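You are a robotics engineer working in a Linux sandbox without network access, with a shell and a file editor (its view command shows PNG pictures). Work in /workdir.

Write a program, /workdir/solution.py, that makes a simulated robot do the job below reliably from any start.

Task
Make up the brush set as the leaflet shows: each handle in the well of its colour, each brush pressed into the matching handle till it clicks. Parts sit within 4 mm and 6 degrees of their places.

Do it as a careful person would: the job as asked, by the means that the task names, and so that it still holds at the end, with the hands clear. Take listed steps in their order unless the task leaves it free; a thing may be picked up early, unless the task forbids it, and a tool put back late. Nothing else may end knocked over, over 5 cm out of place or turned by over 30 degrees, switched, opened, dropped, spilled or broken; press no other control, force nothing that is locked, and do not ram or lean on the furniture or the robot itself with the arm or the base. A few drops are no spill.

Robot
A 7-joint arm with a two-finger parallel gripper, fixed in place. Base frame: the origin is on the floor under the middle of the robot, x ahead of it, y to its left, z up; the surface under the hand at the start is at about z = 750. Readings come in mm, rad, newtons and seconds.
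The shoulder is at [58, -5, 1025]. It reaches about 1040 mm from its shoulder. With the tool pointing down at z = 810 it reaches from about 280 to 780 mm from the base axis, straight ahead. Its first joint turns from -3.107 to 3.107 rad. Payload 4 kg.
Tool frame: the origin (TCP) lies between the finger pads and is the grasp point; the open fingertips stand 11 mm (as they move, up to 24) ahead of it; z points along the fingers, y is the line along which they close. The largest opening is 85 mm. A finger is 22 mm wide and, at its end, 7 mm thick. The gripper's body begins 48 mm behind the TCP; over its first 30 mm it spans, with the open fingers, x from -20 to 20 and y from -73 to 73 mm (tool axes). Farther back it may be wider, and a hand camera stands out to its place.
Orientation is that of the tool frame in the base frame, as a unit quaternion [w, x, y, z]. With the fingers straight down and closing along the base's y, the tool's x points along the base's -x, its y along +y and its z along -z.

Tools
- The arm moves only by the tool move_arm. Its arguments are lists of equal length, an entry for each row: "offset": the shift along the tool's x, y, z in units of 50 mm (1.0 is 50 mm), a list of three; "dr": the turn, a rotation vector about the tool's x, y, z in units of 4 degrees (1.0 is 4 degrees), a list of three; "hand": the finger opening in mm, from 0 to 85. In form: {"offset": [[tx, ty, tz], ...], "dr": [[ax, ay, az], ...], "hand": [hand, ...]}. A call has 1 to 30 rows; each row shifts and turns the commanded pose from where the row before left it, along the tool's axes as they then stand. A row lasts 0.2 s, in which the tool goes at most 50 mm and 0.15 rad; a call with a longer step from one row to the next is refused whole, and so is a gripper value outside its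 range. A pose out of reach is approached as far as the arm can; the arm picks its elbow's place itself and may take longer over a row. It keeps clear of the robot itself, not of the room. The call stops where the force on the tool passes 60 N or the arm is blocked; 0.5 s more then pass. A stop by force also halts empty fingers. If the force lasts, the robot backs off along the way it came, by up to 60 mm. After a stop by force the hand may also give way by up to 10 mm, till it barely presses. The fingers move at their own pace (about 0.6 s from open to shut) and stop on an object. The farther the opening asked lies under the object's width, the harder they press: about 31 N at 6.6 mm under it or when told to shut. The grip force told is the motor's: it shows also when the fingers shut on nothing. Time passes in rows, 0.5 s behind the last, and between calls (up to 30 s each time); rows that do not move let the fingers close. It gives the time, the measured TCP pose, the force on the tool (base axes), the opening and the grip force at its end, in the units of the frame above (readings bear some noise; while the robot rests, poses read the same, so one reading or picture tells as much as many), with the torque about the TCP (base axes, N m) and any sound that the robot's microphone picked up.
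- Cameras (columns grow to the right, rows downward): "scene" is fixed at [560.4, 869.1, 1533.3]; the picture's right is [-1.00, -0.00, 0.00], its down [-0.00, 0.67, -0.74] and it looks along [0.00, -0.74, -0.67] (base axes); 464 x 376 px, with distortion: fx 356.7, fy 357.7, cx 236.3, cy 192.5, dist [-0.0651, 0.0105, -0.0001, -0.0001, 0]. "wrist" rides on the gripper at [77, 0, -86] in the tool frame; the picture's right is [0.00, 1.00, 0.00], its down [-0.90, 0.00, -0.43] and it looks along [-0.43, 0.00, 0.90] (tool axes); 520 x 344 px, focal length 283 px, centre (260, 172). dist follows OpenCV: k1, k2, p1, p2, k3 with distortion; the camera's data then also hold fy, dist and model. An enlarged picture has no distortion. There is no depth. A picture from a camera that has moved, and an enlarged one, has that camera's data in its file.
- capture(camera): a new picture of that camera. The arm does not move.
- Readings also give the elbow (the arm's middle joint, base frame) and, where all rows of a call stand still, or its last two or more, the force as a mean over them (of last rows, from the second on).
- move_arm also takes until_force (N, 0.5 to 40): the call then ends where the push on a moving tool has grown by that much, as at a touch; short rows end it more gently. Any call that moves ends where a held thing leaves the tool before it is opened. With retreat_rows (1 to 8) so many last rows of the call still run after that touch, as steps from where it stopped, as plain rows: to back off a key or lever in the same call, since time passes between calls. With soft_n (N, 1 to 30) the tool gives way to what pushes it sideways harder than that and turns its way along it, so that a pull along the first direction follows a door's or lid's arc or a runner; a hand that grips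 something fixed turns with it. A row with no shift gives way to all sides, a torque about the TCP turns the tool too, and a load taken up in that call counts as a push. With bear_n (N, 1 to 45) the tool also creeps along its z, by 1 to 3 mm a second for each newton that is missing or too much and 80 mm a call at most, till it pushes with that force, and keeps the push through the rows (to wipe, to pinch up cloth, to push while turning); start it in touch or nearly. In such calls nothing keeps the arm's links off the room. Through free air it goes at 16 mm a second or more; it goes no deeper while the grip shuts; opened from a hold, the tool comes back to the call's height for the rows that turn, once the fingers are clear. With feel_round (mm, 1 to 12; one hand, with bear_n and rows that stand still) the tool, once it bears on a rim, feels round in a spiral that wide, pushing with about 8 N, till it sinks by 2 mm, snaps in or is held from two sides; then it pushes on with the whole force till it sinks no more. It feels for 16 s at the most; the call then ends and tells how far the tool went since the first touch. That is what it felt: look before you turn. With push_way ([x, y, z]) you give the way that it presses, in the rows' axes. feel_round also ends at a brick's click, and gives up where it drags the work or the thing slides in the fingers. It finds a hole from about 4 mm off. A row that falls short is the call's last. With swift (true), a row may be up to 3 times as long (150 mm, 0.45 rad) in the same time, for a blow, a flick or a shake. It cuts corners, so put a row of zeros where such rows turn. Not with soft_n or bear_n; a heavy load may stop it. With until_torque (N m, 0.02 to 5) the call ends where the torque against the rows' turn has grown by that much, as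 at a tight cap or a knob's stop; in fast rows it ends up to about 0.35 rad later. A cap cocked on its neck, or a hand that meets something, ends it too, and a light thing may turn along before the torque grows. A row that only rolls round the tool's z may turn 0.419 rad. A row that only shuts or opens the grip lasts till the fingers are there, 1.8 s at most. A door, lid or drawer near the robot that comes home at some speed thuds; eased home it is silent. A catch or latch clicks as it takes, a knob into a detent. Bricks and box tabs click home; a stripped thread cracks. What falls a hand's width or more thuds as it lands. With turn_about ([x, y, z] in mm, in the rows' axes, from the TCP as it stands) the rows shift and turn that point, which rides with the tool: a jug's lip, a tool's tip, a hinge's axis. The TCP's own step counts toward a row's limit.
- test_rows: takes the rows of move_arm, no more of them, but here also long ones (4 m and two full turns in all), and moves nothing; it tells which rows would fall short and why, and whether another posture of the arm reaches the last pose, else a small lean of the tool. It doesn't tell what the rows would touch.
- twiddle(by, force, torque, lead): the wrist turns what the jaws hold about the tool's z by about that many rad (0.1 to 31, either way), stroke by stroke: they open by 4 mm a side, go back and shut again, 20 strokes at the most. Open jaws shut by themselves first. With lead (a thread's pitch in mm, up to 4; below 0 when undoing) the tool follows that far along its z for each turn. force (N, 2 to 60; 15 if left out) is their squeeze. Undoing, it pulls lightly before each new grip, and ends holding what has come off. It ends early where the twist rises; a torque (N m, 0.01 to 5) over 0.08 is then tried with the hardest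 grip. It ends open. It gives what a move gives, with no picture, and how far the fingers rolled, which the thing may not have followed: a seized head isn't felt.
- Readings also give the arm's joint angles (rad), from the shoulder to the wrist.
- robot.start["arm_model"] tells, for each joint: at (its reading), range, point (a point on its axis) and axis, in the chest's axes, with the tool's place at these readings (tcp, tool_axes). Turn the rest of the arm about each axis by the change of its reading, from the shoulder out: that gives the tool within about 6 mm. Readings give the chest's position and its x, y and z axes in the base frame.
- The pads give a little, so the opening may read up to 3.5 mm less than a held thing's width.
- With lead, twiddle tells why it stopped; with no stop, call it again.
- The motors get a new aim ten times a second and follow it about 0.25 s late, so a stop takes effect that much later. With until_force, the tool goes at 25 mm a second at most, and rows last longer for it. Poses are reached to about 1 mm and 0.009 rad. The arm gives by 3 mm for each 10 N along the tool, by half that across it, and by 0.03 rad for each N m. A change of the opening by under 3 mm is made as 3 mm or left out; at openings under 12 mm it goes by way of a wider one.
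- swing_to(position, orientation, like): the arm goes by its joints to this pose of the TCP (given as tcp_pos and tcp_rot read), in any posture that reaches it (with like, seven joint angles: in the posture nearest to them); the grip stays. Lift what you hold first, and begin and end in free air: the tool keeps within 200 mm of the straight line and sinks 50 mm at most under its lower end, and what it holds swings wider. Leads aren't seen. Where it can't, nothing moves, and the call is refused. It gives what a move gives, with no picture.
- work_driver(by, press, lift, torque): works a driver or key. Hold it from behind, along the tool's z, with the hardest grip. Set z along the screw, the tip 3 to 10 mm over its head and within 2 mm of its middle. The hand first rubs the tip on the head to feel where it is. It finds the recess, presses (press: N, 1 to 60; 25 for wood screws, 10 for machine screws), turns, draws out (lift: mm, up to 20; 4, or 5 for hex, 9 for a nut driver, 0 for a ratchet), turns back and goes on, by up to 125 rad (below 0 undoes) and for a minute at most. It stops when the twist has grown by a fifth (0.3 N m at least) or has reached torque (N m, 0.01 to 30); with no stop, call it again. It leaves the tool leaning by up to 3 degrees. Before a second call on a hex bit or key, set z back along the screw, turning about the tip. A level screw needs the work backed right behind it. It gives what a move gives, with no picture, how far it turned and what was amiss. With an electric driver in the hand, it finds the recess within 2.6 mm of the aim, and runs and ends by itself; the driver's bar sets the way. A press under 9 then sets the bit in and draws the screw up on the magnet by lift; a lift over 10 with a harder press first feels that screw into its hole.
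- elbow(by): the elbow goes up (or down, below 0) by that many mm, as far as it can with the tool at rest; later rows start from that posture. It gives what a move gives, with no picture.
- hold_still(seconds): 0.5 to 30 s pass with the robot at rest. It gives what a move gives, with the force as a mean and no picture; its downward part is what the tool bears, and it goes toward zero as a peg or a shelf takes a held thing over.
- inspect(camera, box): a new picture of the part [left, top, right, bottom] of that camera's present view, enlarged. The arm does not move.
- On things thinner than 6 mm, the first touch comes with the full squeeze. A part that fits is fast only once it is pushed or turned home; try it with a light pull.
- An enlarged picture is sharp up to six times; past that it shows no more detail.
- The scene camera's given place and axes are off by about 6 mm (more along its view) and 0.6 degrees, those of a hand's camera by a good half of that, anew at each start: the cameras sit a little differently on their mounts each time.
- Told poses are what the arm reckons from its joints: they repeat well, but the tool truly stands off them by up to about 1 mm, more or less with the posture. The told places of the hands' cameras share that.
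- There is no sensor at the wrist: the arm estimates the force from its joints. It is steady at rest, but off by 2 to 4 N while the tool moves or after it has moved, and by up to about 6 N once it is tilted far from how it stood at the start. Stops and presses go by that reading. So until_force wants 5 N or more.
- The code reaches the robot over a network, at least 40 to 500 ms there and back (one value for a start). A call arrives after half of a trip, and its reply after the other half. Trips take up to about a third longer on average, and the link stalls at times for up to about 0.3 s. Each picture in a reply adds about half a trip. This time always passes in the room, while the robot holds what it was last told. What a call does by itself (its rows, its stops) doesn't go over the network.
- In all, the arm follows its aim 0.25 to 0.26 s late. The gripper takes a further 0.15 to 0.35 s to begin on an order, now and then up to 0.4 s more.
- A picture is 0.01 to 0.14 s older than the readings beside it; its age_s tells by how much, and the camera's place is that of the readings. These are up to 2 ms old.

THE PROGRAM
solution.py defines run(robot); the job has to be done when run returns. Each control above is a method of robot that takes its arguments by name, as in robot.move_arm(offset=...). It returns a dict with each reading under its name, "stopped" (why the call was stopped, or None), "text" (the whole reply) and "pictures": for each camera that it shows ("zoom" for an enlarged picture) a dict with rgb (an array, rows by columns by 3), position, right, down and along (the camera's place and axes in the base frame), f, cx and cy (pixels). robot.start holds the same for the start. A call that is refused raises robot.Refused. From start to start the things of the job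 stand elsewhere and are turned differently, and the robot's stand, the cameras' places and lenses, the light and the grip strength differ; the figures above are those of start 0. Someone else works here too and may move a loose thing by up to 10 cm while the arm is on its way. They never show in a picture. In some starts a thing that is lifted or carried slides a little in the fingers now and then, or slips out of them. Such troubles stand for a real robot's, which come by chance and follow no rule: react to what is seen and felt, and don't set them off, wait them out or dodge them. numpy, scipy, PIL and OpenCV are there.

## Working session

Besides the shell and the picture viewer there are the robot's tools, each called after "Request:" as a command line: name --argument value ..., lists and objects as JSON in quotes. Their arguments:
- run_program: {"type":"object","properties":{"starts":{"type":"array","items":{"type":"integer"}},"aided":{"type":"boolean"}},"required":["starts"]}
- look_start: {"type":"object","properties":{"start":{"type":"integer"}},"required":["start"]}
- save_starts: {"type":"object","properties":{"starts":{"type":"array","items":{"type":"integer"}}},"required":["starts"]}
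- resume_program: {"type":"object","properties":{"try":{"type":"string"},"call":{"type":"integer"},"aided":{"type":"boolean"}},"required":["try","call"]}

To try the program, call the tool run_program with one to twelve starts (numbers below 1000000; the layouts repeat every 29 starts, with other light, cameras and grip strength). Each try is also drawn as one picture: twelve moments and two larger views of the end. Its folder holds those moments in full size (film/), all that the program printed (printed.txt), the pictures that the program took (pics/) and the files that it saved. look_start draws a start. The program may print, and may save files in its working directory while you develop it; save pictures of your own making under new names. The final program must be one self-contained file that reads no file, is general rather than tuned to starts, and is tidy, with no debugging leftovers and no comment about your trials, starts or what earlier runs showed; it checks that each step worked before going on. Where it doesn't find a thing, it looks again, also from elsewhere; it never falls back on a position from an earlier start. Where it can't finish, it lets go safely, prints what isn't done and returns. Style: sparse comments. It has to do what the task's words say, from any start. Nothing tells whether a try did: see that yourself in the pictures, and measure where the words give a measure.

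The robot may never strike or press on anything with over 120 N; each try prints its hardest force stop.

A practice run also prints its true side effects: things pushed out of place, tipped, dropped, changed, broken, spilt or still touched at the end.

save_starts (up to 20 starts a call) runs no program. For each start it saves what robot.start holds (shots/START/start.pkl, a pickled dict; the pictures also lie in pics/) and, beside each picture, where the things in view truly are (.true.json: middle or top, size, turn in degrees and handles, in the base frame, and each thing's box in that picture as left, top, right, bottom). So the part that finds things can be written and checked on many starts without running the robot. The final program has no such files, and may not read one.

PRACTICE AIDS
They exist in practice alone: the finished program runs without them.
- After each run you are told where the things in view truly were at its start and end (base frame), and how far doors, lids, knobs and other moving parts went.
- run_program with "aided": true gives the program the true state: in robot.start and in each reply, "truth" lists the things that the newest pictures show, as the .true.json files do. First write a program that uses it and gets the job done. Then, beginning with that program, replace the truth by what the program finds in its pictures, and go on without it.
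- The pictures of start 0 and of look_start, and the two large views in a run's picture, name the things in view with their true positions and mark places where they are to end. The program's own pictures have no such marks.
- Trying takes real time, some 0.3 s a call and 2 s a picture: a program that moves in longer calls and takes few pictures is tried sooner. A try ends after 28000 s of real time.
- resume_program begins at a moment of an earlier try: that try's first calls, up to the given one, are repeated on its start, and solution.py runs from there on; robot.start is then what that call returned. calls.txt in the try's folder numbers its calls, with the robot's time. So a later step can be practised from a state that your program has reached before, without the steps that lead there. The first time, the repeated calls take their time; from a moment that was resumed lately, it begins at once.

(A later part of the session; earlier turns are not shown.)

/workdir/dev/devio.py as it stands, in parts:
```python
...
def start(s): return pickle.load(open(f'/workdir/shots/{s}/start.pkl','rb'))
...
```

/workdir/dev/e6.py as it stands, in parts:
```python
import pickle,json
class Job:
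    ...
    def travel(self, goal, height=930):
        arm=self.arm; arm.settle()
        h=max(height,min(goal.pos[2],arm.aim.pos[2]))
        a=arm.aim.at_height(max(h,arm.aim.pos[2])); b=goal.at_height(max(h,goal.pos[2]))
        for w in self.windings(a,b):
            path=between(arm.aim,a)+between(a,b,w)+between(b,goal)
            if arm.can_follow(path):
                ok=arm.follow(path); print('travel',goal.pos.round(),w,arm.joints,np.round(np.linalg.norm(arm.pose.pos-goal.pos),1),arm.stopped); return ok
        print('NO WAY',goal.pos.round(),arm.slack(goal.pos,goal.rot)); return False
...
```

View /workdir/tmp/a.png

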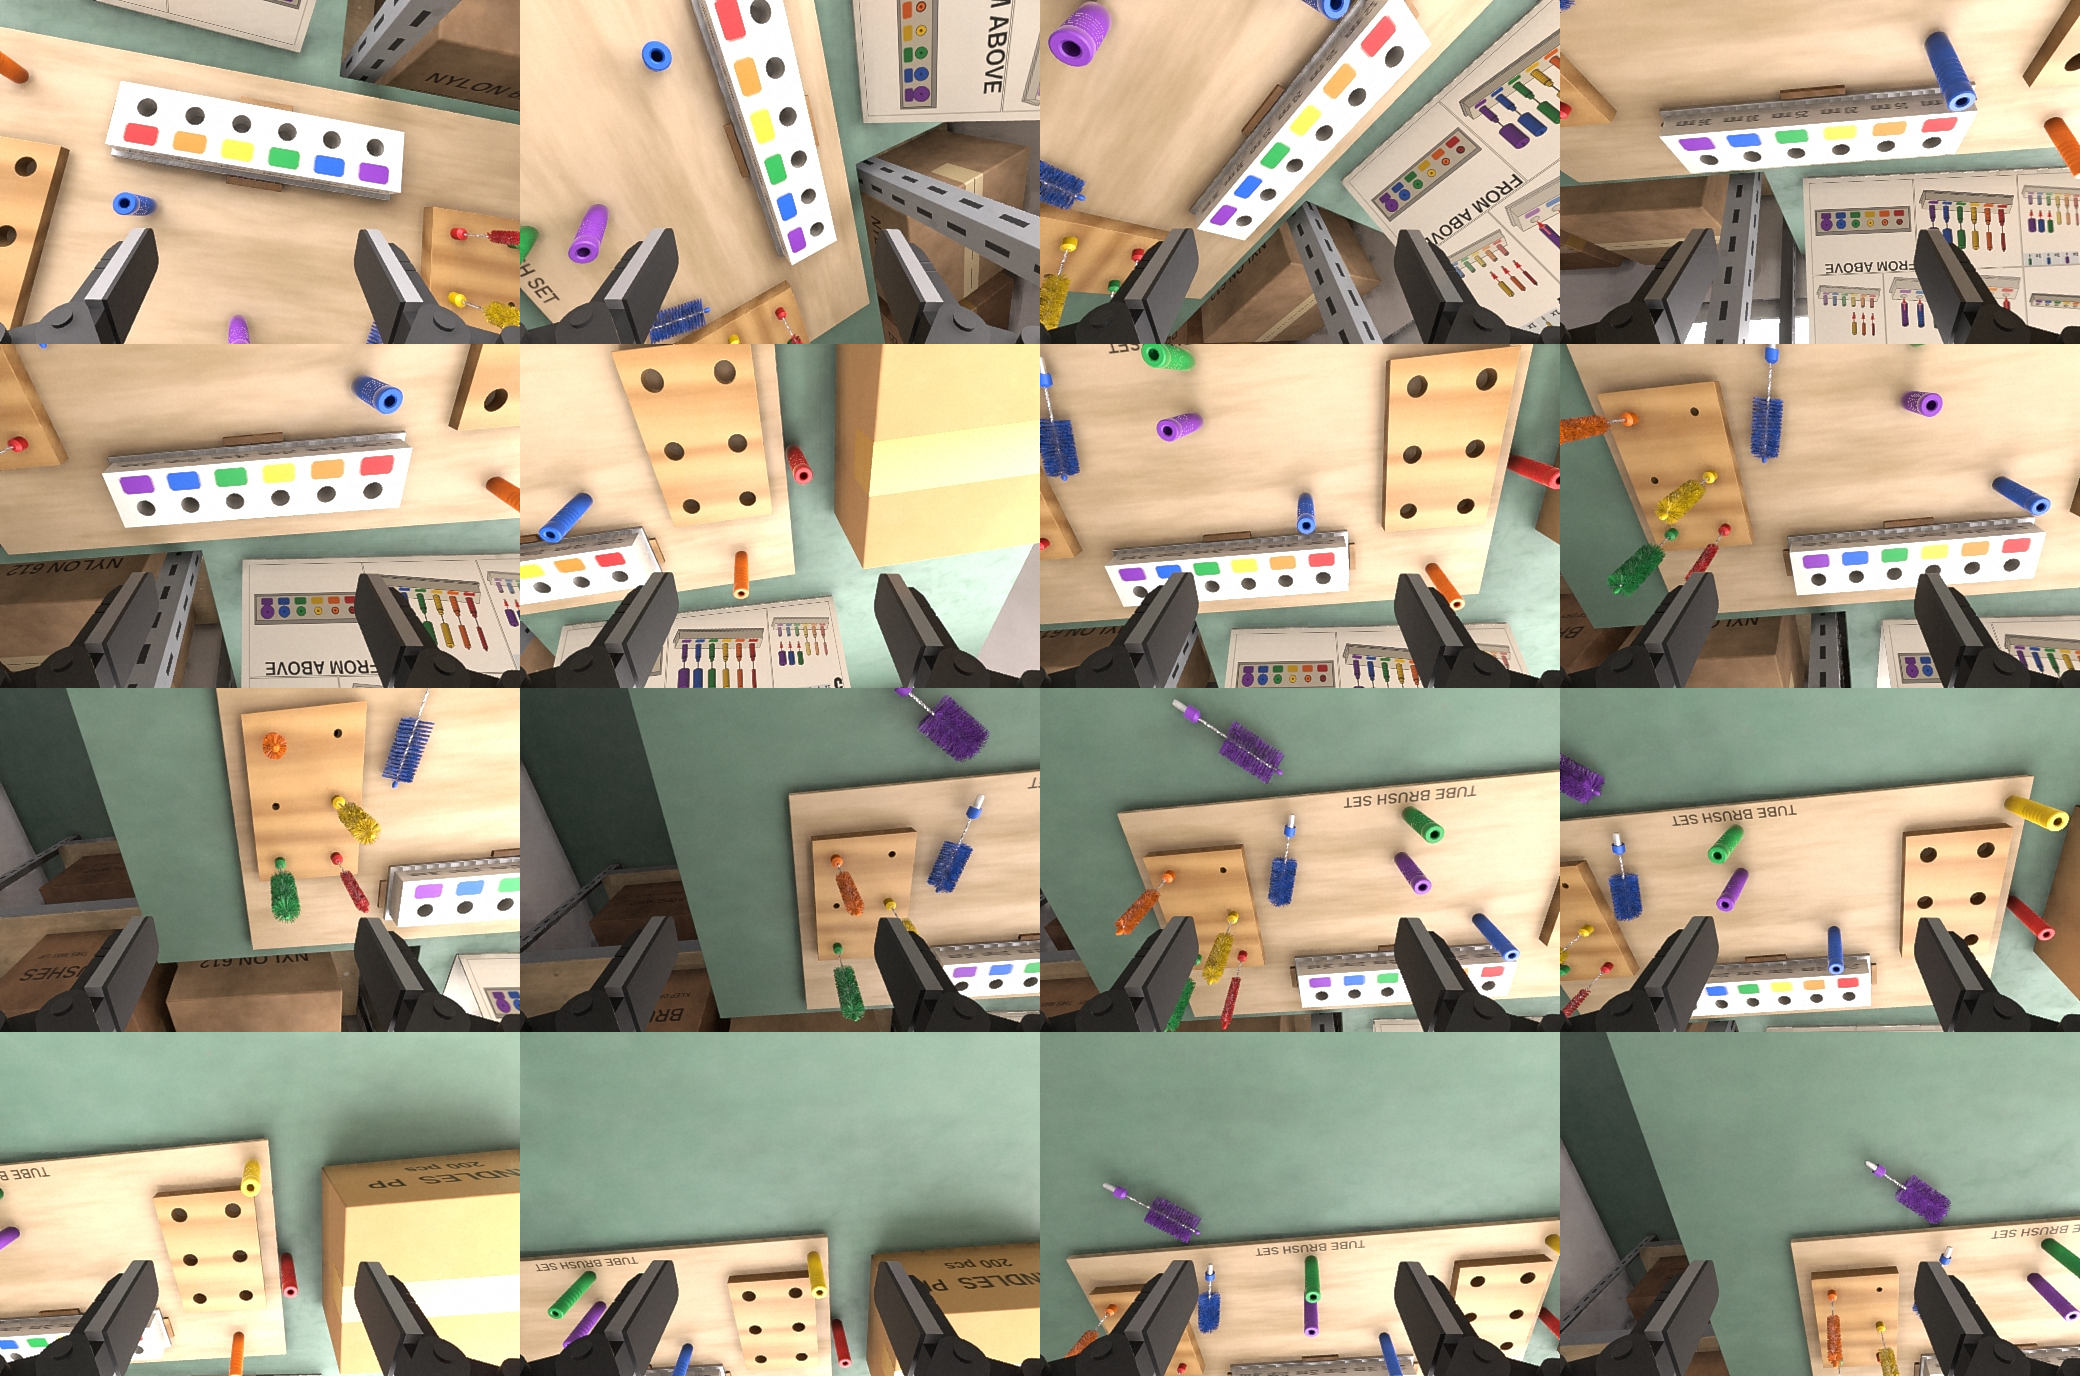

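```bash
cd /workdir
sed -i 's/^import pickle,json/import pickle,json,builtins\ndef print(*a): builtins.print(*a,file=open("log.txt","a"))/' dev/e6.py
sed -i "s/np.round(np.linalg.norm(arm.pose.pos-goal.pos),1),arm.stopped/(arm.pose.pos-goal.pos).round(1),rotvec(arm.pose.rot@goal.rot.T).round(3),arm.stopped/; s/arm=self.arm; arm.settle()/arm=self.arm/" dev/e6.py
cat src/[123]0*.py dev/e6.py > solution.py
```

```text
(no output)
```

Request:
run_program --starts '[14,19,28,20,6,7,26,12,2,21]' --aided true

```text
start 14: the program ran to its end; ended at 154 s after 109 calls; force stops 0; side effects: none; picture: runs/011_start14/film.png
truly, at the start (base frame, mm): red brush handle middle [659.0, 262.0, 797.0], turned 36.0 degrees; orange brush handle middle [471.0, 279.0, 797.0], turned -78.0 degrees; yellow brush handle middle [555.0, 439.0, 782.0], turned 177.0 degrees; green brush handle middle [629.0, 215.0, 797.0], turned 35.0 degrees; blue brush handle middle [714.0, 272.0, 797.0], turned -26.0 degrees; purple brush handle middle [502.0, 425.0, 785.0], turned 94.0 degrees; red tube brush middle [665.0, -138.0, 824.0], turned 0.0 degrees; orange tube brush middle [535.0, -202.0, 824.0], turned 0.0 degrees; yellow tube brush middle [600.0, -138.0, 824.0], turned 0.0 degrees; green tube brush middle [665.0, -202.0, 824.0], turned 0.0 degrees; blue tube brush middle [635.0, -31.0, 777.0], turned 76.0 degrees; purple tube brush middle [507.0, -259.0, 778.0], turned -29.0 degrees
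truly, at the end (base frame, mm): red brush handle middle [659.0, 262.0, 797.0], turned 36.0 degrees; orange brush handle middle [471.0, 279.0, 797.0], turned -78.0 degrees; yellow brush handle middle [555.0, 439.0, 782.0], turned 177.0 degrees; green brush handle middle [629.0, 215.0, 797.0], turned 35.0 degrees; blue brush handle middle [714.0, 272.0, 797.0], turned -26.0 degrees; purple brush handle middle [502.0, 425.0, 785.0], turned 94.0 degrees; red tube brush middle [665.0, -138.0, 824.0], turned 0.0 degrees; green tube brush middle [665.0, -202.0, 824.0], turned 0.0 degrees; blue tube brush middle [635.0, -31.0, 777.0], turned 76.0 degrees; purple tube brush middle [507.0, -259.0, 778.0], turned -29.0 degrees; carton of handles middle [610.0, 590.0, 805.0], turned -90.0 degrees; brush set kit board middle [635.0, 80.0, 764.0], turned -90.0 degrees

start 19: the program ran to its end; ended at 136 s after 125 calls; force stops 0; side effects: none; picture: runs/011_start19/film.png
truly, at the start (base frame, mm): red brush handle middle [441.0, 120.0, 785.0], turned -78.0 degrees; orange brush handle middle [510.0, 210.0, 797.0], turned -96.0 degrees; yellow brush handle middle [558.0, 445.0, 785.0], turned 63.0 degrees; green brush handle middle [573.0, 401.0, 797.0], turned 165.0 degrees; blue brush handle middle [627.0, 439.0, 783.0], turned -104.0 degrees; purple brush handle middle [726.0, 264.0, 797.0], turned 171.0 degrees; red tube brush middle [665.0, -138.0, 824.0], turned 0.0 degrees; orange tube brush middle [535.0, -202.0, 824.0], turned 0.0 degrees; yellow tube brush middle [600.0, -138.0, 824.0], turned 0.0 degrees; green tube brush middle [665.0, -202.0, 824.0], turned 0.0 degrees; blue tube brush middle [418.0, -76.0, 764.0], turned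 168.0 degrees; purple tube brush middle [548.0, 66.0, 780.0], turned -74.0 degrees; brush set kit board middle [635.0, 80.0, 764.0], turned -90.0 degrees; white brush stand middle [730.0, 80.0, 778.0], turned -90.0 degrees
truly, at the end (base frame, mm): red brush handle middle [441.0, 120.0, 785.0], turned -78.0 degrees; orange brush handle middle [510.0, 210.0, 797.0], turned -96.0 degrees; yellow brush handle middle [558.0, 445.0, 785.0], turned 63.0 degrees; green brush handle middle [573.0, 401.0, 797.0], turned 165.0 degrees; blue brush handle middle [627.0, 439.0, 783.0], turned -104.0 degrees; purple brush handle middle [726.0, 264.0, 797.0], turned 171.0 degrees; red tube brush middle [665.0, -138.0, 824.0], turned 0.0 degrees; orange tube brush middle [535.0, -202.0, 824.0], turned 0.0 degrees; yellow tube brush middle [600.0, -138.0, 824.0], turned 0.0 degrees; green tube brush middle [665.0, -202.0, 824.0], turned 0.0 degrees; blue tube brush middle [418.0, -76.0, 764.0], turned 168.0 degrees; purple tube brush middle [548.0, 66.0, 780.0], turned -74.0 degrees; carton of handles middle [610.0, 590.0, 805.0], turned -90.0 degrees; brush set kit board middle [635.0, 80.0, 764.0], turned -90.0 degrees

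start 28: the program ran to its end; ended at 169 s after 115 calls; force stops 0; side effects: none; picture: runs/011_start28/film.png
truly, at the start (base frame, mm): red brush handle middle [483.0, 88.0, 797.0], turned -121.0 degrees; orange brush handle middle [713.0, 490.0, 782.0], turned -151.0 degrees; yellow brush handle middle [537.0, 489.0, 782.0], turned 96.0 degrees; green brush handle middle [514.0, 15.0, 797.0], turned -20.0 degrees; blue brush handle middle [482.0, 408.0, 797.0], turned 110.0 degrees; purple brush handle middle [537.0, 147.0, 797.0], turned 36.0 degrees; red tube brush middle [665.0, -88.0, 824.0], turned 0.0 degrees; orange tube brush middle [535.0, -152.0, 824.0], turned 0.0 degrees; yellow tube brush middle [600.0, -88.0, 824.0], turned 0.0 degrees; green tube brush middle [665.0, -152.0, 824.0], turned 0.0 degrees; blue tube brush middle [675.0, -241.0, 765.0], turned -27.0 degrees; purple tube brush middle [598.0, -3.0, 780.0], turned 67.0 degrees
truly, at the end (base frame, mm): red brush handle middle [483.0, 88.0, 797.0], turned -121.0 degrees; orange brush handle middle [713.0, 490.0, 782.0], turned -151.0 degrees; yellow brush handle middle [537.0, 489.0, 782.0], turned 96.0 degrees; green brush handle middle [514.0, 15.0, 797.0], turned -20.0 degrees; blue brush handle middle [482.0, 408.0, 797.0], turned 110.0 degrees; purple brush handle middle [537.0, 147.0, 797.0], turned 36.0 degrees; red tube brush middle [665.0, -88.0, 824.0], turned 0.0 degrees; green tube brush middle [665.0, -152.0, 824.0], turned 0.0 degrees; purple tube brush middle [598.0, -3.0, 780.0], turned 67.0 degrees; carton of handles middle [610.0, 640.0, 805.0], turned -90.0 degrees; brush set leaflet middle [939.0, 307.0, 883.0], turned -91.0 degrees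; brush set kit board middle [635.0, 130.0, 764.0], turned -90.0 degrees; white brush stand middle [730.0, 130.0, 778.0], turned -90.0 degrees

start 20: the program ran to its end; ended at 158 s after 141 calls; force stops 0; side effects: none; picture: runs/011_start20/film.png
truly, at the start (base frame, mm): red brush handle middle [727.0, 446.0, 759.0], turned 174.0 degrees; orange brush handle middle [757.0, 304.0, 797.0], turned 81.0 degrees; yellow brush handle middle [543.0, 98.0, 797.0], turned 34.0 degrees; green brush handle middle [506.0, 399.0, 797.0], turned 13.0 degrees; blue brush handle middle [540.0, 60.0, 797.0], turned -54.0 degrees; purple brush handle middle [565.0, 439.0, 785.0], turned -175.0 degrees; red tube brush middle [665.0, -138.0, 824.0], turned 0.0 degrees; orange tube brush middle [536.0, -207.0, 825.0], turned 0.0 degrees; yellow tube brush middle [600.0, -138.0, 824.0], turned 0.0 degrees; green tube brush middle [665.0, -202.0, 824.0], turned 0.0 degrees; blue tube brush middle [528.0, -74.0, 777.0], turned 65.0 degrees; purple tube brush middle [550.0, -179.0, 795.0], turned 64.0 degrees; brush set kit board middle [635.0, 80.0, 764.0], turned -90.0 degrees
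truly, at the end (base frame, mm): red brush handle middle [727.0, 446.0, 759.0], turned 174.0 degrees; orange brush handle middle [757.0, 304.0, 797.0], turned 81.0 degrees; yellow brush handle middle [543.0, 98.0, 797.0], turned 34.0 degrees; green brush handle middle [506.0, 399.0, 797.0], turned 13.0 degrees; blue brush handle middle [540.0, 60.0, 797.0], turned -54.0 degrees; purple brush handle middle [565.0, 439.0, 785.0], turned -175.0 degrees; red tube brush middle [665.0, -138.0, 824.0], turned 0.0 degrees; orange tube brush middle [536.0, -207.0, 825.0], turned 0.0 degrees; yellow tube brush middle [600.0, -138.0, 824.0], turned 0.0 degrees; green tube brush middle [665.0, -202.0, 824.0], turned 0.0 degrees; blue tube brush middle [528.0, -74.0, 777.0], turned 65.0 degrees; purple tube brush middle [550.0, -179.0, 795.0], turned 64.0 degrees; carton of handles middle [610.0, 590.0, 805.0], turned -90.0 degrees; brush set leaflet middle [941.0, 247.0, 883.0], turned -93.0 degrees; white brush stand middle [730.0, 80.0, 778.0], turned -90.0 degrees; brush set kit board middle [635.0, 80.0, 764.0], turned -90.0 degrees

start 6: the program ran to its end; ended at 125 s after 131 calls; force stops 0; side effects: none; picture: runs/011_start6/film.png
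truly, at the start (base frame, mm): red brush handle middle [442.0, -516.0, 797.0], turned -9.0 degrees; orange brush handle middle [606.0, -425.0, 759.0], turned 178.0 degrees; yellow brush handle middle [609.0, -618.0, 797.0], turned -73.0 degrees; green brush handle middle [470.0, -442.0, 785.0], turned 81.0 degrees; blue brush handle middle [421.0, -632.0, 797.0], turned -53.0 degrees; purple brush handle middle [372.0, -445.0, 785.0], turned -65.0 degrees; red tube brush middle [62.0, -665.0, 824.0], turned -90.0 degrees; orange tube brush middle [-2.0, -535.0, 824.0], turned -90.0 degrees; yellow tube brush middle [62.0, -600.0, 824.0], turned -90.0 degrees; green tube brush middle [-2.0, -665.0, 824.0], turned -90.0 degrees; blue tube brush middle [100.0, -500.0, 776.0], turned -147.0 degrees; purple tube brush middle [201.0, -516.0, 780.0], turned -27.0 degrees
truly, at the end (base frame, mm): red brush handle middle [442.0, -516.0, 797.0], turned -9.0 degrees; orange brush handle middle [606.0, -425.0, 759.0], turned 178.0 degrees; yellow brush handle middle [609.0, -618.0, 797.0], turned -73.0 degrees; green brush handle middle [470.0, -442.0, 785.0], turned 81.0 degrees; blue brush handle middle [421.0, -632.0, 797.0], turned -53.0 degrees; purple brush handle middle [372.0, -445.0, 785.0], turned -65.0 degrees; red tube brush middle [62.0, -665.0, 824.0], turned -90.0 degrees; orange tube brush middle [-2.0, -535.0, 824.0], turned -90.0 degrees; yellow tube brush middle [62.0, -600.0, 824.0], turned -90.0 degrees; green tube brush middle [-2.0, -665.0, 824.0], turned -90.0 degrees; carton of handles middle [790.0, -610.0, 805.0], turned 180.0 degrees; brush set kit board middle [280.0, -635.0, 764.0], turned 180.0 degrees; white brush stand middle [280.0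, -730.0, 778.0], turned 180.0 degrees

start 7: the program ran to its end; ended at 80 s after 86 calls; force stops 0; side effects: none; picture: runs/011_start7/film.png
truly, at the start (base frame, mm): red brush handle middle [415.0, 248.0, 759.0], turned -90.0 degrees; orange brush handle middle [649.0, 165.0, 797.0], turned 28.0 degrees; yellow brush handle middle [577.0, 230.0, 797.0], turned 10.0 degrees; green brush handle middle [599.0, 156.0, 797.0], turned -35.0 degrees; blue brush handle middle [615.0, 224.0, 797.0], turned -118.0 degrees; purple brush handle middle [462.0, 331.0, 797.0], turned 15.0 degrees; red tube brush middle [665.0, -138.0, 824.0], turned 0.0 degrees; orange tube brush middle [535.0, -202.0, 824.0], turned 0.0 degrees; yellow tube brush middle [600.0, -138.0, 824.0], turned 0.0 degrees; green tube brush middle [665.0, -202.0, 824.0], turned 0.0 degrees; blue tube brush middle [444.0, 180.0, 767.0], turned -61.0 degrees; purple tube brush middle [420.0, -85.0, 767.0], turned -152.0 degrees; brush set kit board middle [635.0, 80.0, 764.0], turned -90.0 degrees; carton of handles middle [610.0, 590.0, 805.0], turned -90.0 degrees; white brush stand middle [730.0, 80.0, 778.0], turned -90.0 degrees
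truly, at the end (base frame, mm): red brush handle middle [415.0, 248.0, 759.0], turned -90.0 degrees; orange brush handle middle [649.0, 165.0, 797.0], turned 28.0 degrees; yellow brush handle middle [577.0, 230.0, 797.0], turned 10.0 degrees; green brush handle middle [599.0, 156.0, 797.0], turned -35.0 degrees; blue brush handle middle [615.0, 224.0, 797.0], turned -118.0 degrees; purple brush handle middle [462.0, 331.0, 797.0], turned 15.0 degrees; red tube brush middle [665.0, -138.0, 824.0], turned 0.0 degrees; orange tube brush middle [535.0, -202.0, 824.0], turned 0.0 degrees; yellow tube brush middle [600.0, -138.0, 824.0], turned 0.0 degrees; green tube brush middle [665.0, -202.0, 824.0], turned 0.0 degrees; blue tube brush middle [444.0, 180.0, 767.0], turned -61.0 degrees; purple tube brush middle [420.0, -85.0, 767.0], turned -152.0 degrees; brush set kit board middle [635.0, 80.0, 764.0], turned -90.0 degrees; white brush stand middle [730.0, 80.0, 778.0], turned -90.0 degrees

start 26: the program ran to its end; ended at 132 s after 123 calls; force stops 0; side effects: none; picture: runs/011_start26/film.png
truly, at the start (base frame, mm): red brush handle middle [503.0, 95.0, 797.0], turned 159.0 degrees; orange brush handle middle [479.0, 490.0, 797.0], turned 19.0 degrees; yellow brush handle middle [609.0, 246.0, 797.0], turned -93.0 degrees; green brush handle middle [751.0, 408.0, 797.0], turned 8.0 degrees; blue brush handle middle [425.0, 256.0, 759.0], turned 89.0 degrees; purple brush handle middle [662.0, 497.0, 797.0], turned -117.0 degrees; red tube brush middle [665.0, -38.0, 824.0], turned 0.0 degrees; orange tube brush middle [535.0, -102.0, 824.0], turned 0.0 degrees; yellow tube brush middle [600.0, -38.0, 824.0], turned 0.0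 degrees; green tube brush middle [665.0, -102.0, 824.0], turned 0.0 degrees; blue tube brush middle [642.0, -219.0, 764.0], turned 99.0 degrees; purple tube brush middle [549.0, -186.0, 768.0], turned -160.0 degrees; brush set kit board middle [635.0, 180.0, 764.0], turned -90.0 degrees; white brush stand middle [730.0, 180.0, 778.0], turned -90.0 degrees
truly, at the end (base frame, mm): red brush handle middle [503.0, 95.0, 797.0], turned 159.0 degrees; orange brush handle middle [479.0, 490.0, 797.0], turned 19.0 degrees; yellow brush handle middle [609.0, 246.0, 797.0], turned -93.0 degrees; green brush handle middle [751.0, 408.0, 797.0], turned 8.0 degrees; blue brush handle middle [425.0, 256.0, 759.0], turned 89.0 degrees; purple brush handle middle [662.0, 497.0, 797.0], turned -117.0 degrees; red tube brush middle [665.0, -38.0, 824.0], turned 0.0 degrees; orange tube brush middle [535.0, -102.0, 824.0], turned 0.0 degrees; yellow tube brush middle [600.0, -38.0, 824.0], turned 0.0 degrees; green tube brush middle [665.0, -102.0, 824.0], turned 0.0 degrees; blue tube brush middle [642.0, -219.0, 764.0], turned 99.0 degrees; purple tube brush middle [549.0, -186.0, 768.0], turned -160.0 degrees; carton of handles middle [610.0, 690.0, 805.0], turned -90.0 degrees; brush set kit board middle [635.0, 180.0, 764.0], turned -90.0 degrees; white brush stand middle [730.0, 180.0, 778.0], turned -90.0 degrees; brush set leaflet middle [966.0, 347.0, 883.0], turned -98.0 degrees

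start 12: the program ran to its end; ended at 116 s after 109 calls; force stops 0; side effects: none; picture: runs/011_start12/film.png
truly, at the start (base frame, mm): red brush handle middle [640.0, 11.0, 797.0], turned -170.0 degrees; orange brush handle middle [505.0, 258.0, 797.0], turned 1.0 degrees; yellow brush handle middle [470.0, 347.0, 797.0], turned 65.0 degrees; green brush handle middle [497.0, -10.0, 797.0], turned -19.0 degrees; blue brush handle middle [466.0, 292.0, 797.0], turned -139.0 degrees; purple brush handle middle [551.0, 230.0, 797.0], turned -116.0 degrees; red tube brush middle [665.0, -138.0, 824.0], turned 0.0 degrees; orange tube brush middle [535.0, -202.0, 824.0], turned 0.0 degrees; yellow tube brush middle [600.0, -138.0, 824.0], turned 0.0 degrees; green tube brush middle [665.0, -202.0, 824.0], turned 0.0 degrees; blue tube brush middle [773.0, -338.0, 765.0], turned 146.0 degrees; purple tube brush middle [520.0, -303.0, 768.0], turned -80.0 degrees; brush set kit board middle [635.0, 80.0, 764.0], turned -90.0 degrees
truly, at the end (base frame, mm): red brush handle middle [640.0, 11.0, 797.0], turned -170.0 degrees; orange brush handle middle [505.0, 258.0, 797.0], turned 1.0 degrees; yellow brush handle middle [470.0, 347.0, 797.0], turned 65.0 degrees; green brush handle middle [497.0, -10.0, 797.0], turned -19.0 degrees; blue brush handle middle [466.0, 292.0, 797.0], turned -139.0 degrees; purple brush handle middle [551.0, 230.0, 797.0], turned -116.0 degrees; red tube brush middle [665.0, -138.0, 824.0], turned 0.0 degrees; orange tube brush middle [535.0, -202.0, 824.0], turned 0.0 degrees; yellow tube brush middle [600.0, -138.0, 824.0], turned 0.0 degrees; green tube brush middle [665.0, -202.0, 824.0], turned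 0.0 degrees; blue tube brush middle [773.0, -338.0, 765.0], turned 146.0 degrees; purple tube brush middle [520.0, -303.0, 768.0], turned -80.0 degrees; carton of handles middle [610.0, 590.0, 805.0], turned -90.0 degrees; brush set kit board middle [635.0, 80.0, 764.0], turned -90.0 degrees

start 2: the program ran to its end; ended at 140 s after 141 calls; force stops 0; side effects: none; picture: runs/011_start2/film.png
truly, at the start (base frame, mm): red brush handle middle [629.0, 195.0, 797.0], turned -106.0 degrees; orange brush handle middle [633.0, 255.0, 797.0], turned -34.0 degrees; yellow brush handle middle [548.0, 139.0, 797.0], turned 131.0 degrees; green brush handle middle [585.0, 169.0, 797.0], turned 145.0 degrees; blue brush handle middle [530.0, 207.0, 797.0], turned -83.0 degrees; purple brush handle middle [536.0, 436.0, 785.0], turned 84.0 degrees; red tube brush middle [665.0, -138.0, 824.0], turned 0.0 degrees; orange tube brush middle [535.0, -202.0, 824.0], turned 0.0 degrees; yellow tube brush middle [600.0, -138.0, 824.0], turned 0.0 degrees; green tube brush middle [665.0, -202.0, 824.0], turned 0.0 degrees; blue tube brush middle [513.0, -48.0, 777.0], turned 8.0 degrees; purple tube brush middle [559.0, 38.0, 780.0], turned 3.0 degrees; brush set kit board middle [635.0, 80.0, 764.0], turned -90.0 degrees; white brush stand middle [730.0, 80.0, 778.0], turned -90.0 degrees; carton of handles middle [610.0, 590.0, 805.0], turned -90.0 degrees
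truly, at the end (base frame, mm): red brush handle middle [629.0, 195.0, 797.0], turned -106.0 degrees; orange brush handle middle [633.0, 255.0, 797.0], turned -34.0 degrees; yellow brush handle middle [548.0, 139.0, 797.0], turned 131.0 degrees; green brush handle middle [585.0, 169.0, 797.0], turned 145.0 degrees; blue brush handle middle [530.0, 207.0, 797.0], turned -83.0 degrees; purple brush handle middle [536.0, 436.0, 785.0], turned 84.0 degrees; red tube brush middle [665.0, -138.0, 824.0], turned 0.0 degrees; orange tube brush middle [535.0, -202.0, 824.0], turned 0.0 degrees; yellow tube brush middle [600.0, -138.0, 824.0], turned 0.0 degrees; green tube brush middle [665.0, -202.0, 824.0], turned 0.0 degrees; blue tube brush middle [513.0, -48.0, 777.0], turned 8.0 degrees; purple tube brush middle [559.0, 38.0, 780.0], turned 3.0 degrees; carton of handles middle [610.0, 590.0, 805.0], turned -90.0 degrees; brush set kit board middle [635.0, 80.0, 764.0], turned -90.0 degrees

start 21: the program ran to its end; ended at 185 s after 141 calls; force stops 0; side effects: none; picture: runs/011_start21/film.png
truly, at the start (base frame, mm): red brush handle middle [711.0, 400.0, 797.0], turned -114.0 degrees; orange brush handle middle [416.0, 372.0, 759.0], turned 95.0 degrees; yellow brush handle middle [484.0, 203.0, 797.0], turned 42.0 degrees; green brush handle middle [550.0, 215.0, 797.0], turned 167.0 degrees; blue brush handle middle [666.0, 14.0, 797.0], turned -2.0 degrees; purple brush handle middle [735.0, 267.0, 797.0], turned 156.0 degrees; red tube brush middle [665.0, -138.0, 824.0], turned 0.0 degrees; orange tube brush middle [535.0, -202.0, 824.0], turned 0.0 degrees; yellow tube brush middle [600.0, -138.0, 824.0], turned 0.0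 degrees; green tube brush middle [665.0, -202.0, 824.0], turned 0.0 degrees; blue tube brush middle [643.0, 166.0, 776.0], turned -14.0 degrees; purple tube brush middle [428.0, -215.0, 767.0], turned -145.0 degrees; brush set kit board middle [635.0, 80.0, 764.0], turned -90.0 degrees
truly, at the end (base frame, mm): red brush handle middle [711.0, 400.0, 797.0], turned -114.0 degrees; orange brush handle middle [416.0, 372.0, 759.0], turned 95.0 degrees; yellow brush handle middle [484.0, 203.0, 797.0], turned 42.0 degrees; green brush handle middle [550.0, 215.0, 797.0], turned 167.0 degrees; blue brush handle middle [666.0, 14.0, 797.0], turned -2.0 degrees; purple brush handle middle [735.0, 267.0, 797.0], turned 156.0 degrees; red tube brush middle [665.0, -138.0, 824.0], turned 0.0 degrees; orange tube brush middle [535.0, -202.0, 824.0], turned 0.0 degrees; yellow tube brush middle [600.0, -138.0, 824.0], turned 0.0 degrees; green tube brush middle [665.0, -202.0, 824.0], turned 0.0 degrees; blue tube brush middle [643.0, 166.0, 776.0], turned -14.0 degrees; carton of handles middle [610.0, 590.0, 805.0], turned -90.0 degrees; brush set leaflet middle [960.0, 236.0, 883.0], turned -89.0 degrees; white brush stand middle [730.0, 80.0, 778.0], turned -90.0 degrees; brush set kit board middle [635.0, 80.0, 764.0], turned -90.0 degrees
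```

```bash
cd /workdir && ls && wc -l src/* dev/* && cat src/10_base.py src/20_arm.py
```

```text
dev
pics
runs
shots
solution.py
src
start0
tmp
   87 src/10_base.py
  101 src/20_arm.py
  149 src/30_view.py
   51 dev/base0.py
   66 dev/base1.py
   14 dev/devio.py
   23 dev/e1.py
   17 dev/e2.py
   34 dev/e3.py
   45 dev/e4.py
   12 dev/e5.py
   77 dev/e6.py
    8 dev/t_stand.py
  684 total
"""Makes up the tube brush set: handles into their wells, then brushes into the handles."""
from dataclasses import dataclass, replace

import cv2
import numpy as np
from scipy import ndimage
from scipy.optimize import least_squares
from scipy.spatial.transform import Rotation

COLOURS = ("red", "orange", "yellow", "green", "blue", "purple")
TABLE_Z = 750.0

# Kit sizes in mm. Kit frame: origin on the table under the stand's middle, x to the back, y to the red end.
STAND_TOP, WELL_FLOOR, BOARD_TOP, RACK_TOP = 44.0, 18.0, 12.0, 28.0
WELL_X, WELL_R, PITCH = 8.0, 9.65, 46.0
LABEL_X, LABEL_HALF = -18.5, (9.5, 15.5)
PAINT = np.array([[.80, .15, .17], [.95, .48, .15], [.95, .80, .20], [.22, .62, .33], [.18, .37, .78], [.48, .22, .66]])

UP = np.array([0.0, 0.0, 1.0])
DOWN = np.diag([-1.0, 1.0, -1.0])


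def vec(*values):
    return np.array(values, float)


def unit(v):
    return v / np.maximum(np.linalg.norm(v, axis=-1, keepdims=True), 1e-9)


def turn(rotvec):
    return Rotation.from_rotvec(rotvec).as_matrix()


def rotvec(matrix):
    return Rotation.from_matrix(matrix).as_rotvec()


def wrap(angle):
    return (angle + np.pi) % (2 * np.pi) - np.pi


def heading(v):
    return np.arctan2(v[..., 1], v[..., 0])


def across(axis):
    """Two unit vectors at right angles to the axis and to each other."""
    first = unit(np.cross(axis, UP if abs(axis[2]) < 0.9 else vec(1, 0, 0)))
    return first, np.cross(axis, first)


def aimed(azimuth, lean):
    """Tool axes for fingers that lean from straight down towards the azimuth, camera on the low side."""
    return turn(UP * azimuth) @ turn(vec(0, -lean, 0)) @ DOWN


def well_y(colour):
    return PITCH * (2.5 - colour)


@dataclass
class Pose:
    pos: np.ndarray
    rot: np.ndarray

    def out(self, points):
        return self.pos + np.asarray(points, float) @ self.rot.T

    def into(self, points):
        return (np.asarray(points, float) - self.pos) @ self.rot

    def moved(self, shift):
        return Pose(self.pos + shift, self.rot)

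    def at_height(self, z):
        return Pose(vec(self.pos[0], self.pos[1], z), self.rot)

    @property
    def yaw(self):
        return heading(self.rot[:, 0])


class Trouble(Exception):
    """A step did not work as planned."""


def lean_and_yaw(rot):
    axis = np.cross(-UP, rot[:, 2])
    lean = unit(axis) * np.arctan2(np.linalg.norm(axis), -rot[2, 2])
    return lean, heading((turn(-lean) @ rot @ DOWN)[:, 0])


def between(start, end, winding=0, step=50.0, swing=0.14):
    """Poses from start (left out) to end; the roll takes the short way plus so many whole turns."""
    (lean0, yaw0), (lean1, yaw1) = lean_and_yaw(start.rot), lean_and_yaw(end.rot)
    roll = wrap(yaw1 - yaw0) + 2 * np.pi * winding
    angle = np.hypot(roll, np.linalg.norm(lean1 - lean0)) + 0.3 * np.linalg.norm(lean1 - lean0)
    count = max(1, int(np.ceil(max(np.linalg.norm(end.pos - start.pos) / step, angle / swing))))
    return [Pose(start.pos + s * (end.pos - start.pos),
                 turn(lean0 + s * (lean1 - lean0)) @ turn(UP * (yaw0 + s * roll)) @ DOWN)
            for s in np.arange(1, count + 1) / count]


class Arm:
    """Keeps track of the commanded pose and turns lists of poses into rows."""

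    def __init__(self, robot):
        self.robot = robot
        self.hand = 85.0
        self.heard = ""
        self.take(robot.start)
        self.aim = self.pose
        model = robot.start["arm_model"]
        joints = np.array(model["point"]) + robot.start["chest position"]
        self.shoulder = joints[1]
        self.span = np.linalg.norm(joints[3] - joints[1]) + np.linalg.norm(joints[5] - joints[3])
        self.hand_length = np.linalg.norm(np.subtract(model["point"][5], model["tcp"]))

    def take(self, reply):
        w, x, y, z = reply["tcp_rot"]
        self.pose = Pose(np.array(reply["tcp_pos"], float), Rotation.from_quat([x, y, z, w]).as_matrix())
        self.force = np.array(reply["contact_force"], float)
        self.opening = reply["opening"]
        self.joints = np.array(reply["joint angles"], float)
        self.stopped = reply["stopped"] or ""
        self.heard += str(reply.get("heard", ""))

    def slack(self, pos, rot):
        """How far the wrist stays inside the arm's span, in mm."""
        return self.span - np.linalg.norm(pos - self.hand_length * rot[..., 2] - self.shoulder, axis=-1)

    def rows(self, poses):
        pairs = list(zip([self.aim] + poses, poses))
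        return dict(offset=[(a.into(b.pos) / 50).tolist() for a, b in pairs],
                    dr=[(np.degrees(rotvec(a.rot.T @ b.rot)) / 4).tolist() for a, b in pairs],
                    hand=[float(self.hand)] * len(poses))

    def can_follow(self, poses):
        kept = [poses[i] for i in np.unique(np.linspace(0, len(poses) - 1, 30).round().astype(int))]
        try:
            return "fall short" not in self.robot.test_rows(**self.rows(kept))["text"]
        except self.robot.Refused:
            return False

    def follow(self, poses, **options):
        """Runs through the poses, one a row. False if the call was stopped."""
        for first in range(0, len(poses), 30):
            chunk = poses[first:first + 30]
            start = self.aim
            self.take(self.robot.move_arm(**self.rows(chunk), **options))
            self.aim = chunk[-1]
            if "row's line" in self.stopped:
                way = unit(self.aim.pos - start.pos)
                self.aim = Pose(start.pos + way * (way @ (self.pose.pos - start.pos)), self.aim.rot)
            elif self.stopped:
                self.aim = self.pose
            if self.stopped:
                return False
        return True

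    def line(self, end, step=25.0, **options):
        return self.follow(between(self.aim, end, step=step), **options)

    def shift(self, by, step=25.0, **options):
        return self.line(self.aim.moved(by), step, **options)

    def grip(self, opening):
        self.hand = opening
        self.follow([self.aim])

    def settle(self):
        """In free air a lasting gap between aim and reading means that the aim was lost."""
        gap = np.linalg.norm(self.aim.pos - self.pose.pos)
        if gap > 2.5 or np.linalg.norm(rotvec(self.aim.rot.T @ self.pose.rot)) > 0.02:
            self.aim = self.pose

    def swing(self, end, like):
        x, y, z, w = Rotation.from_matrix(end.rot).as_quat().tolist()
        try:
            self.take(self.robot.swing_to(position=end.pos.tolist(), orientation=[w, x, y, z], like=like))
        except self.robot.Refused:
            return False
        self.aim = self.pose if self.stopped else end
        self.settle()
        return not self.stopped
```

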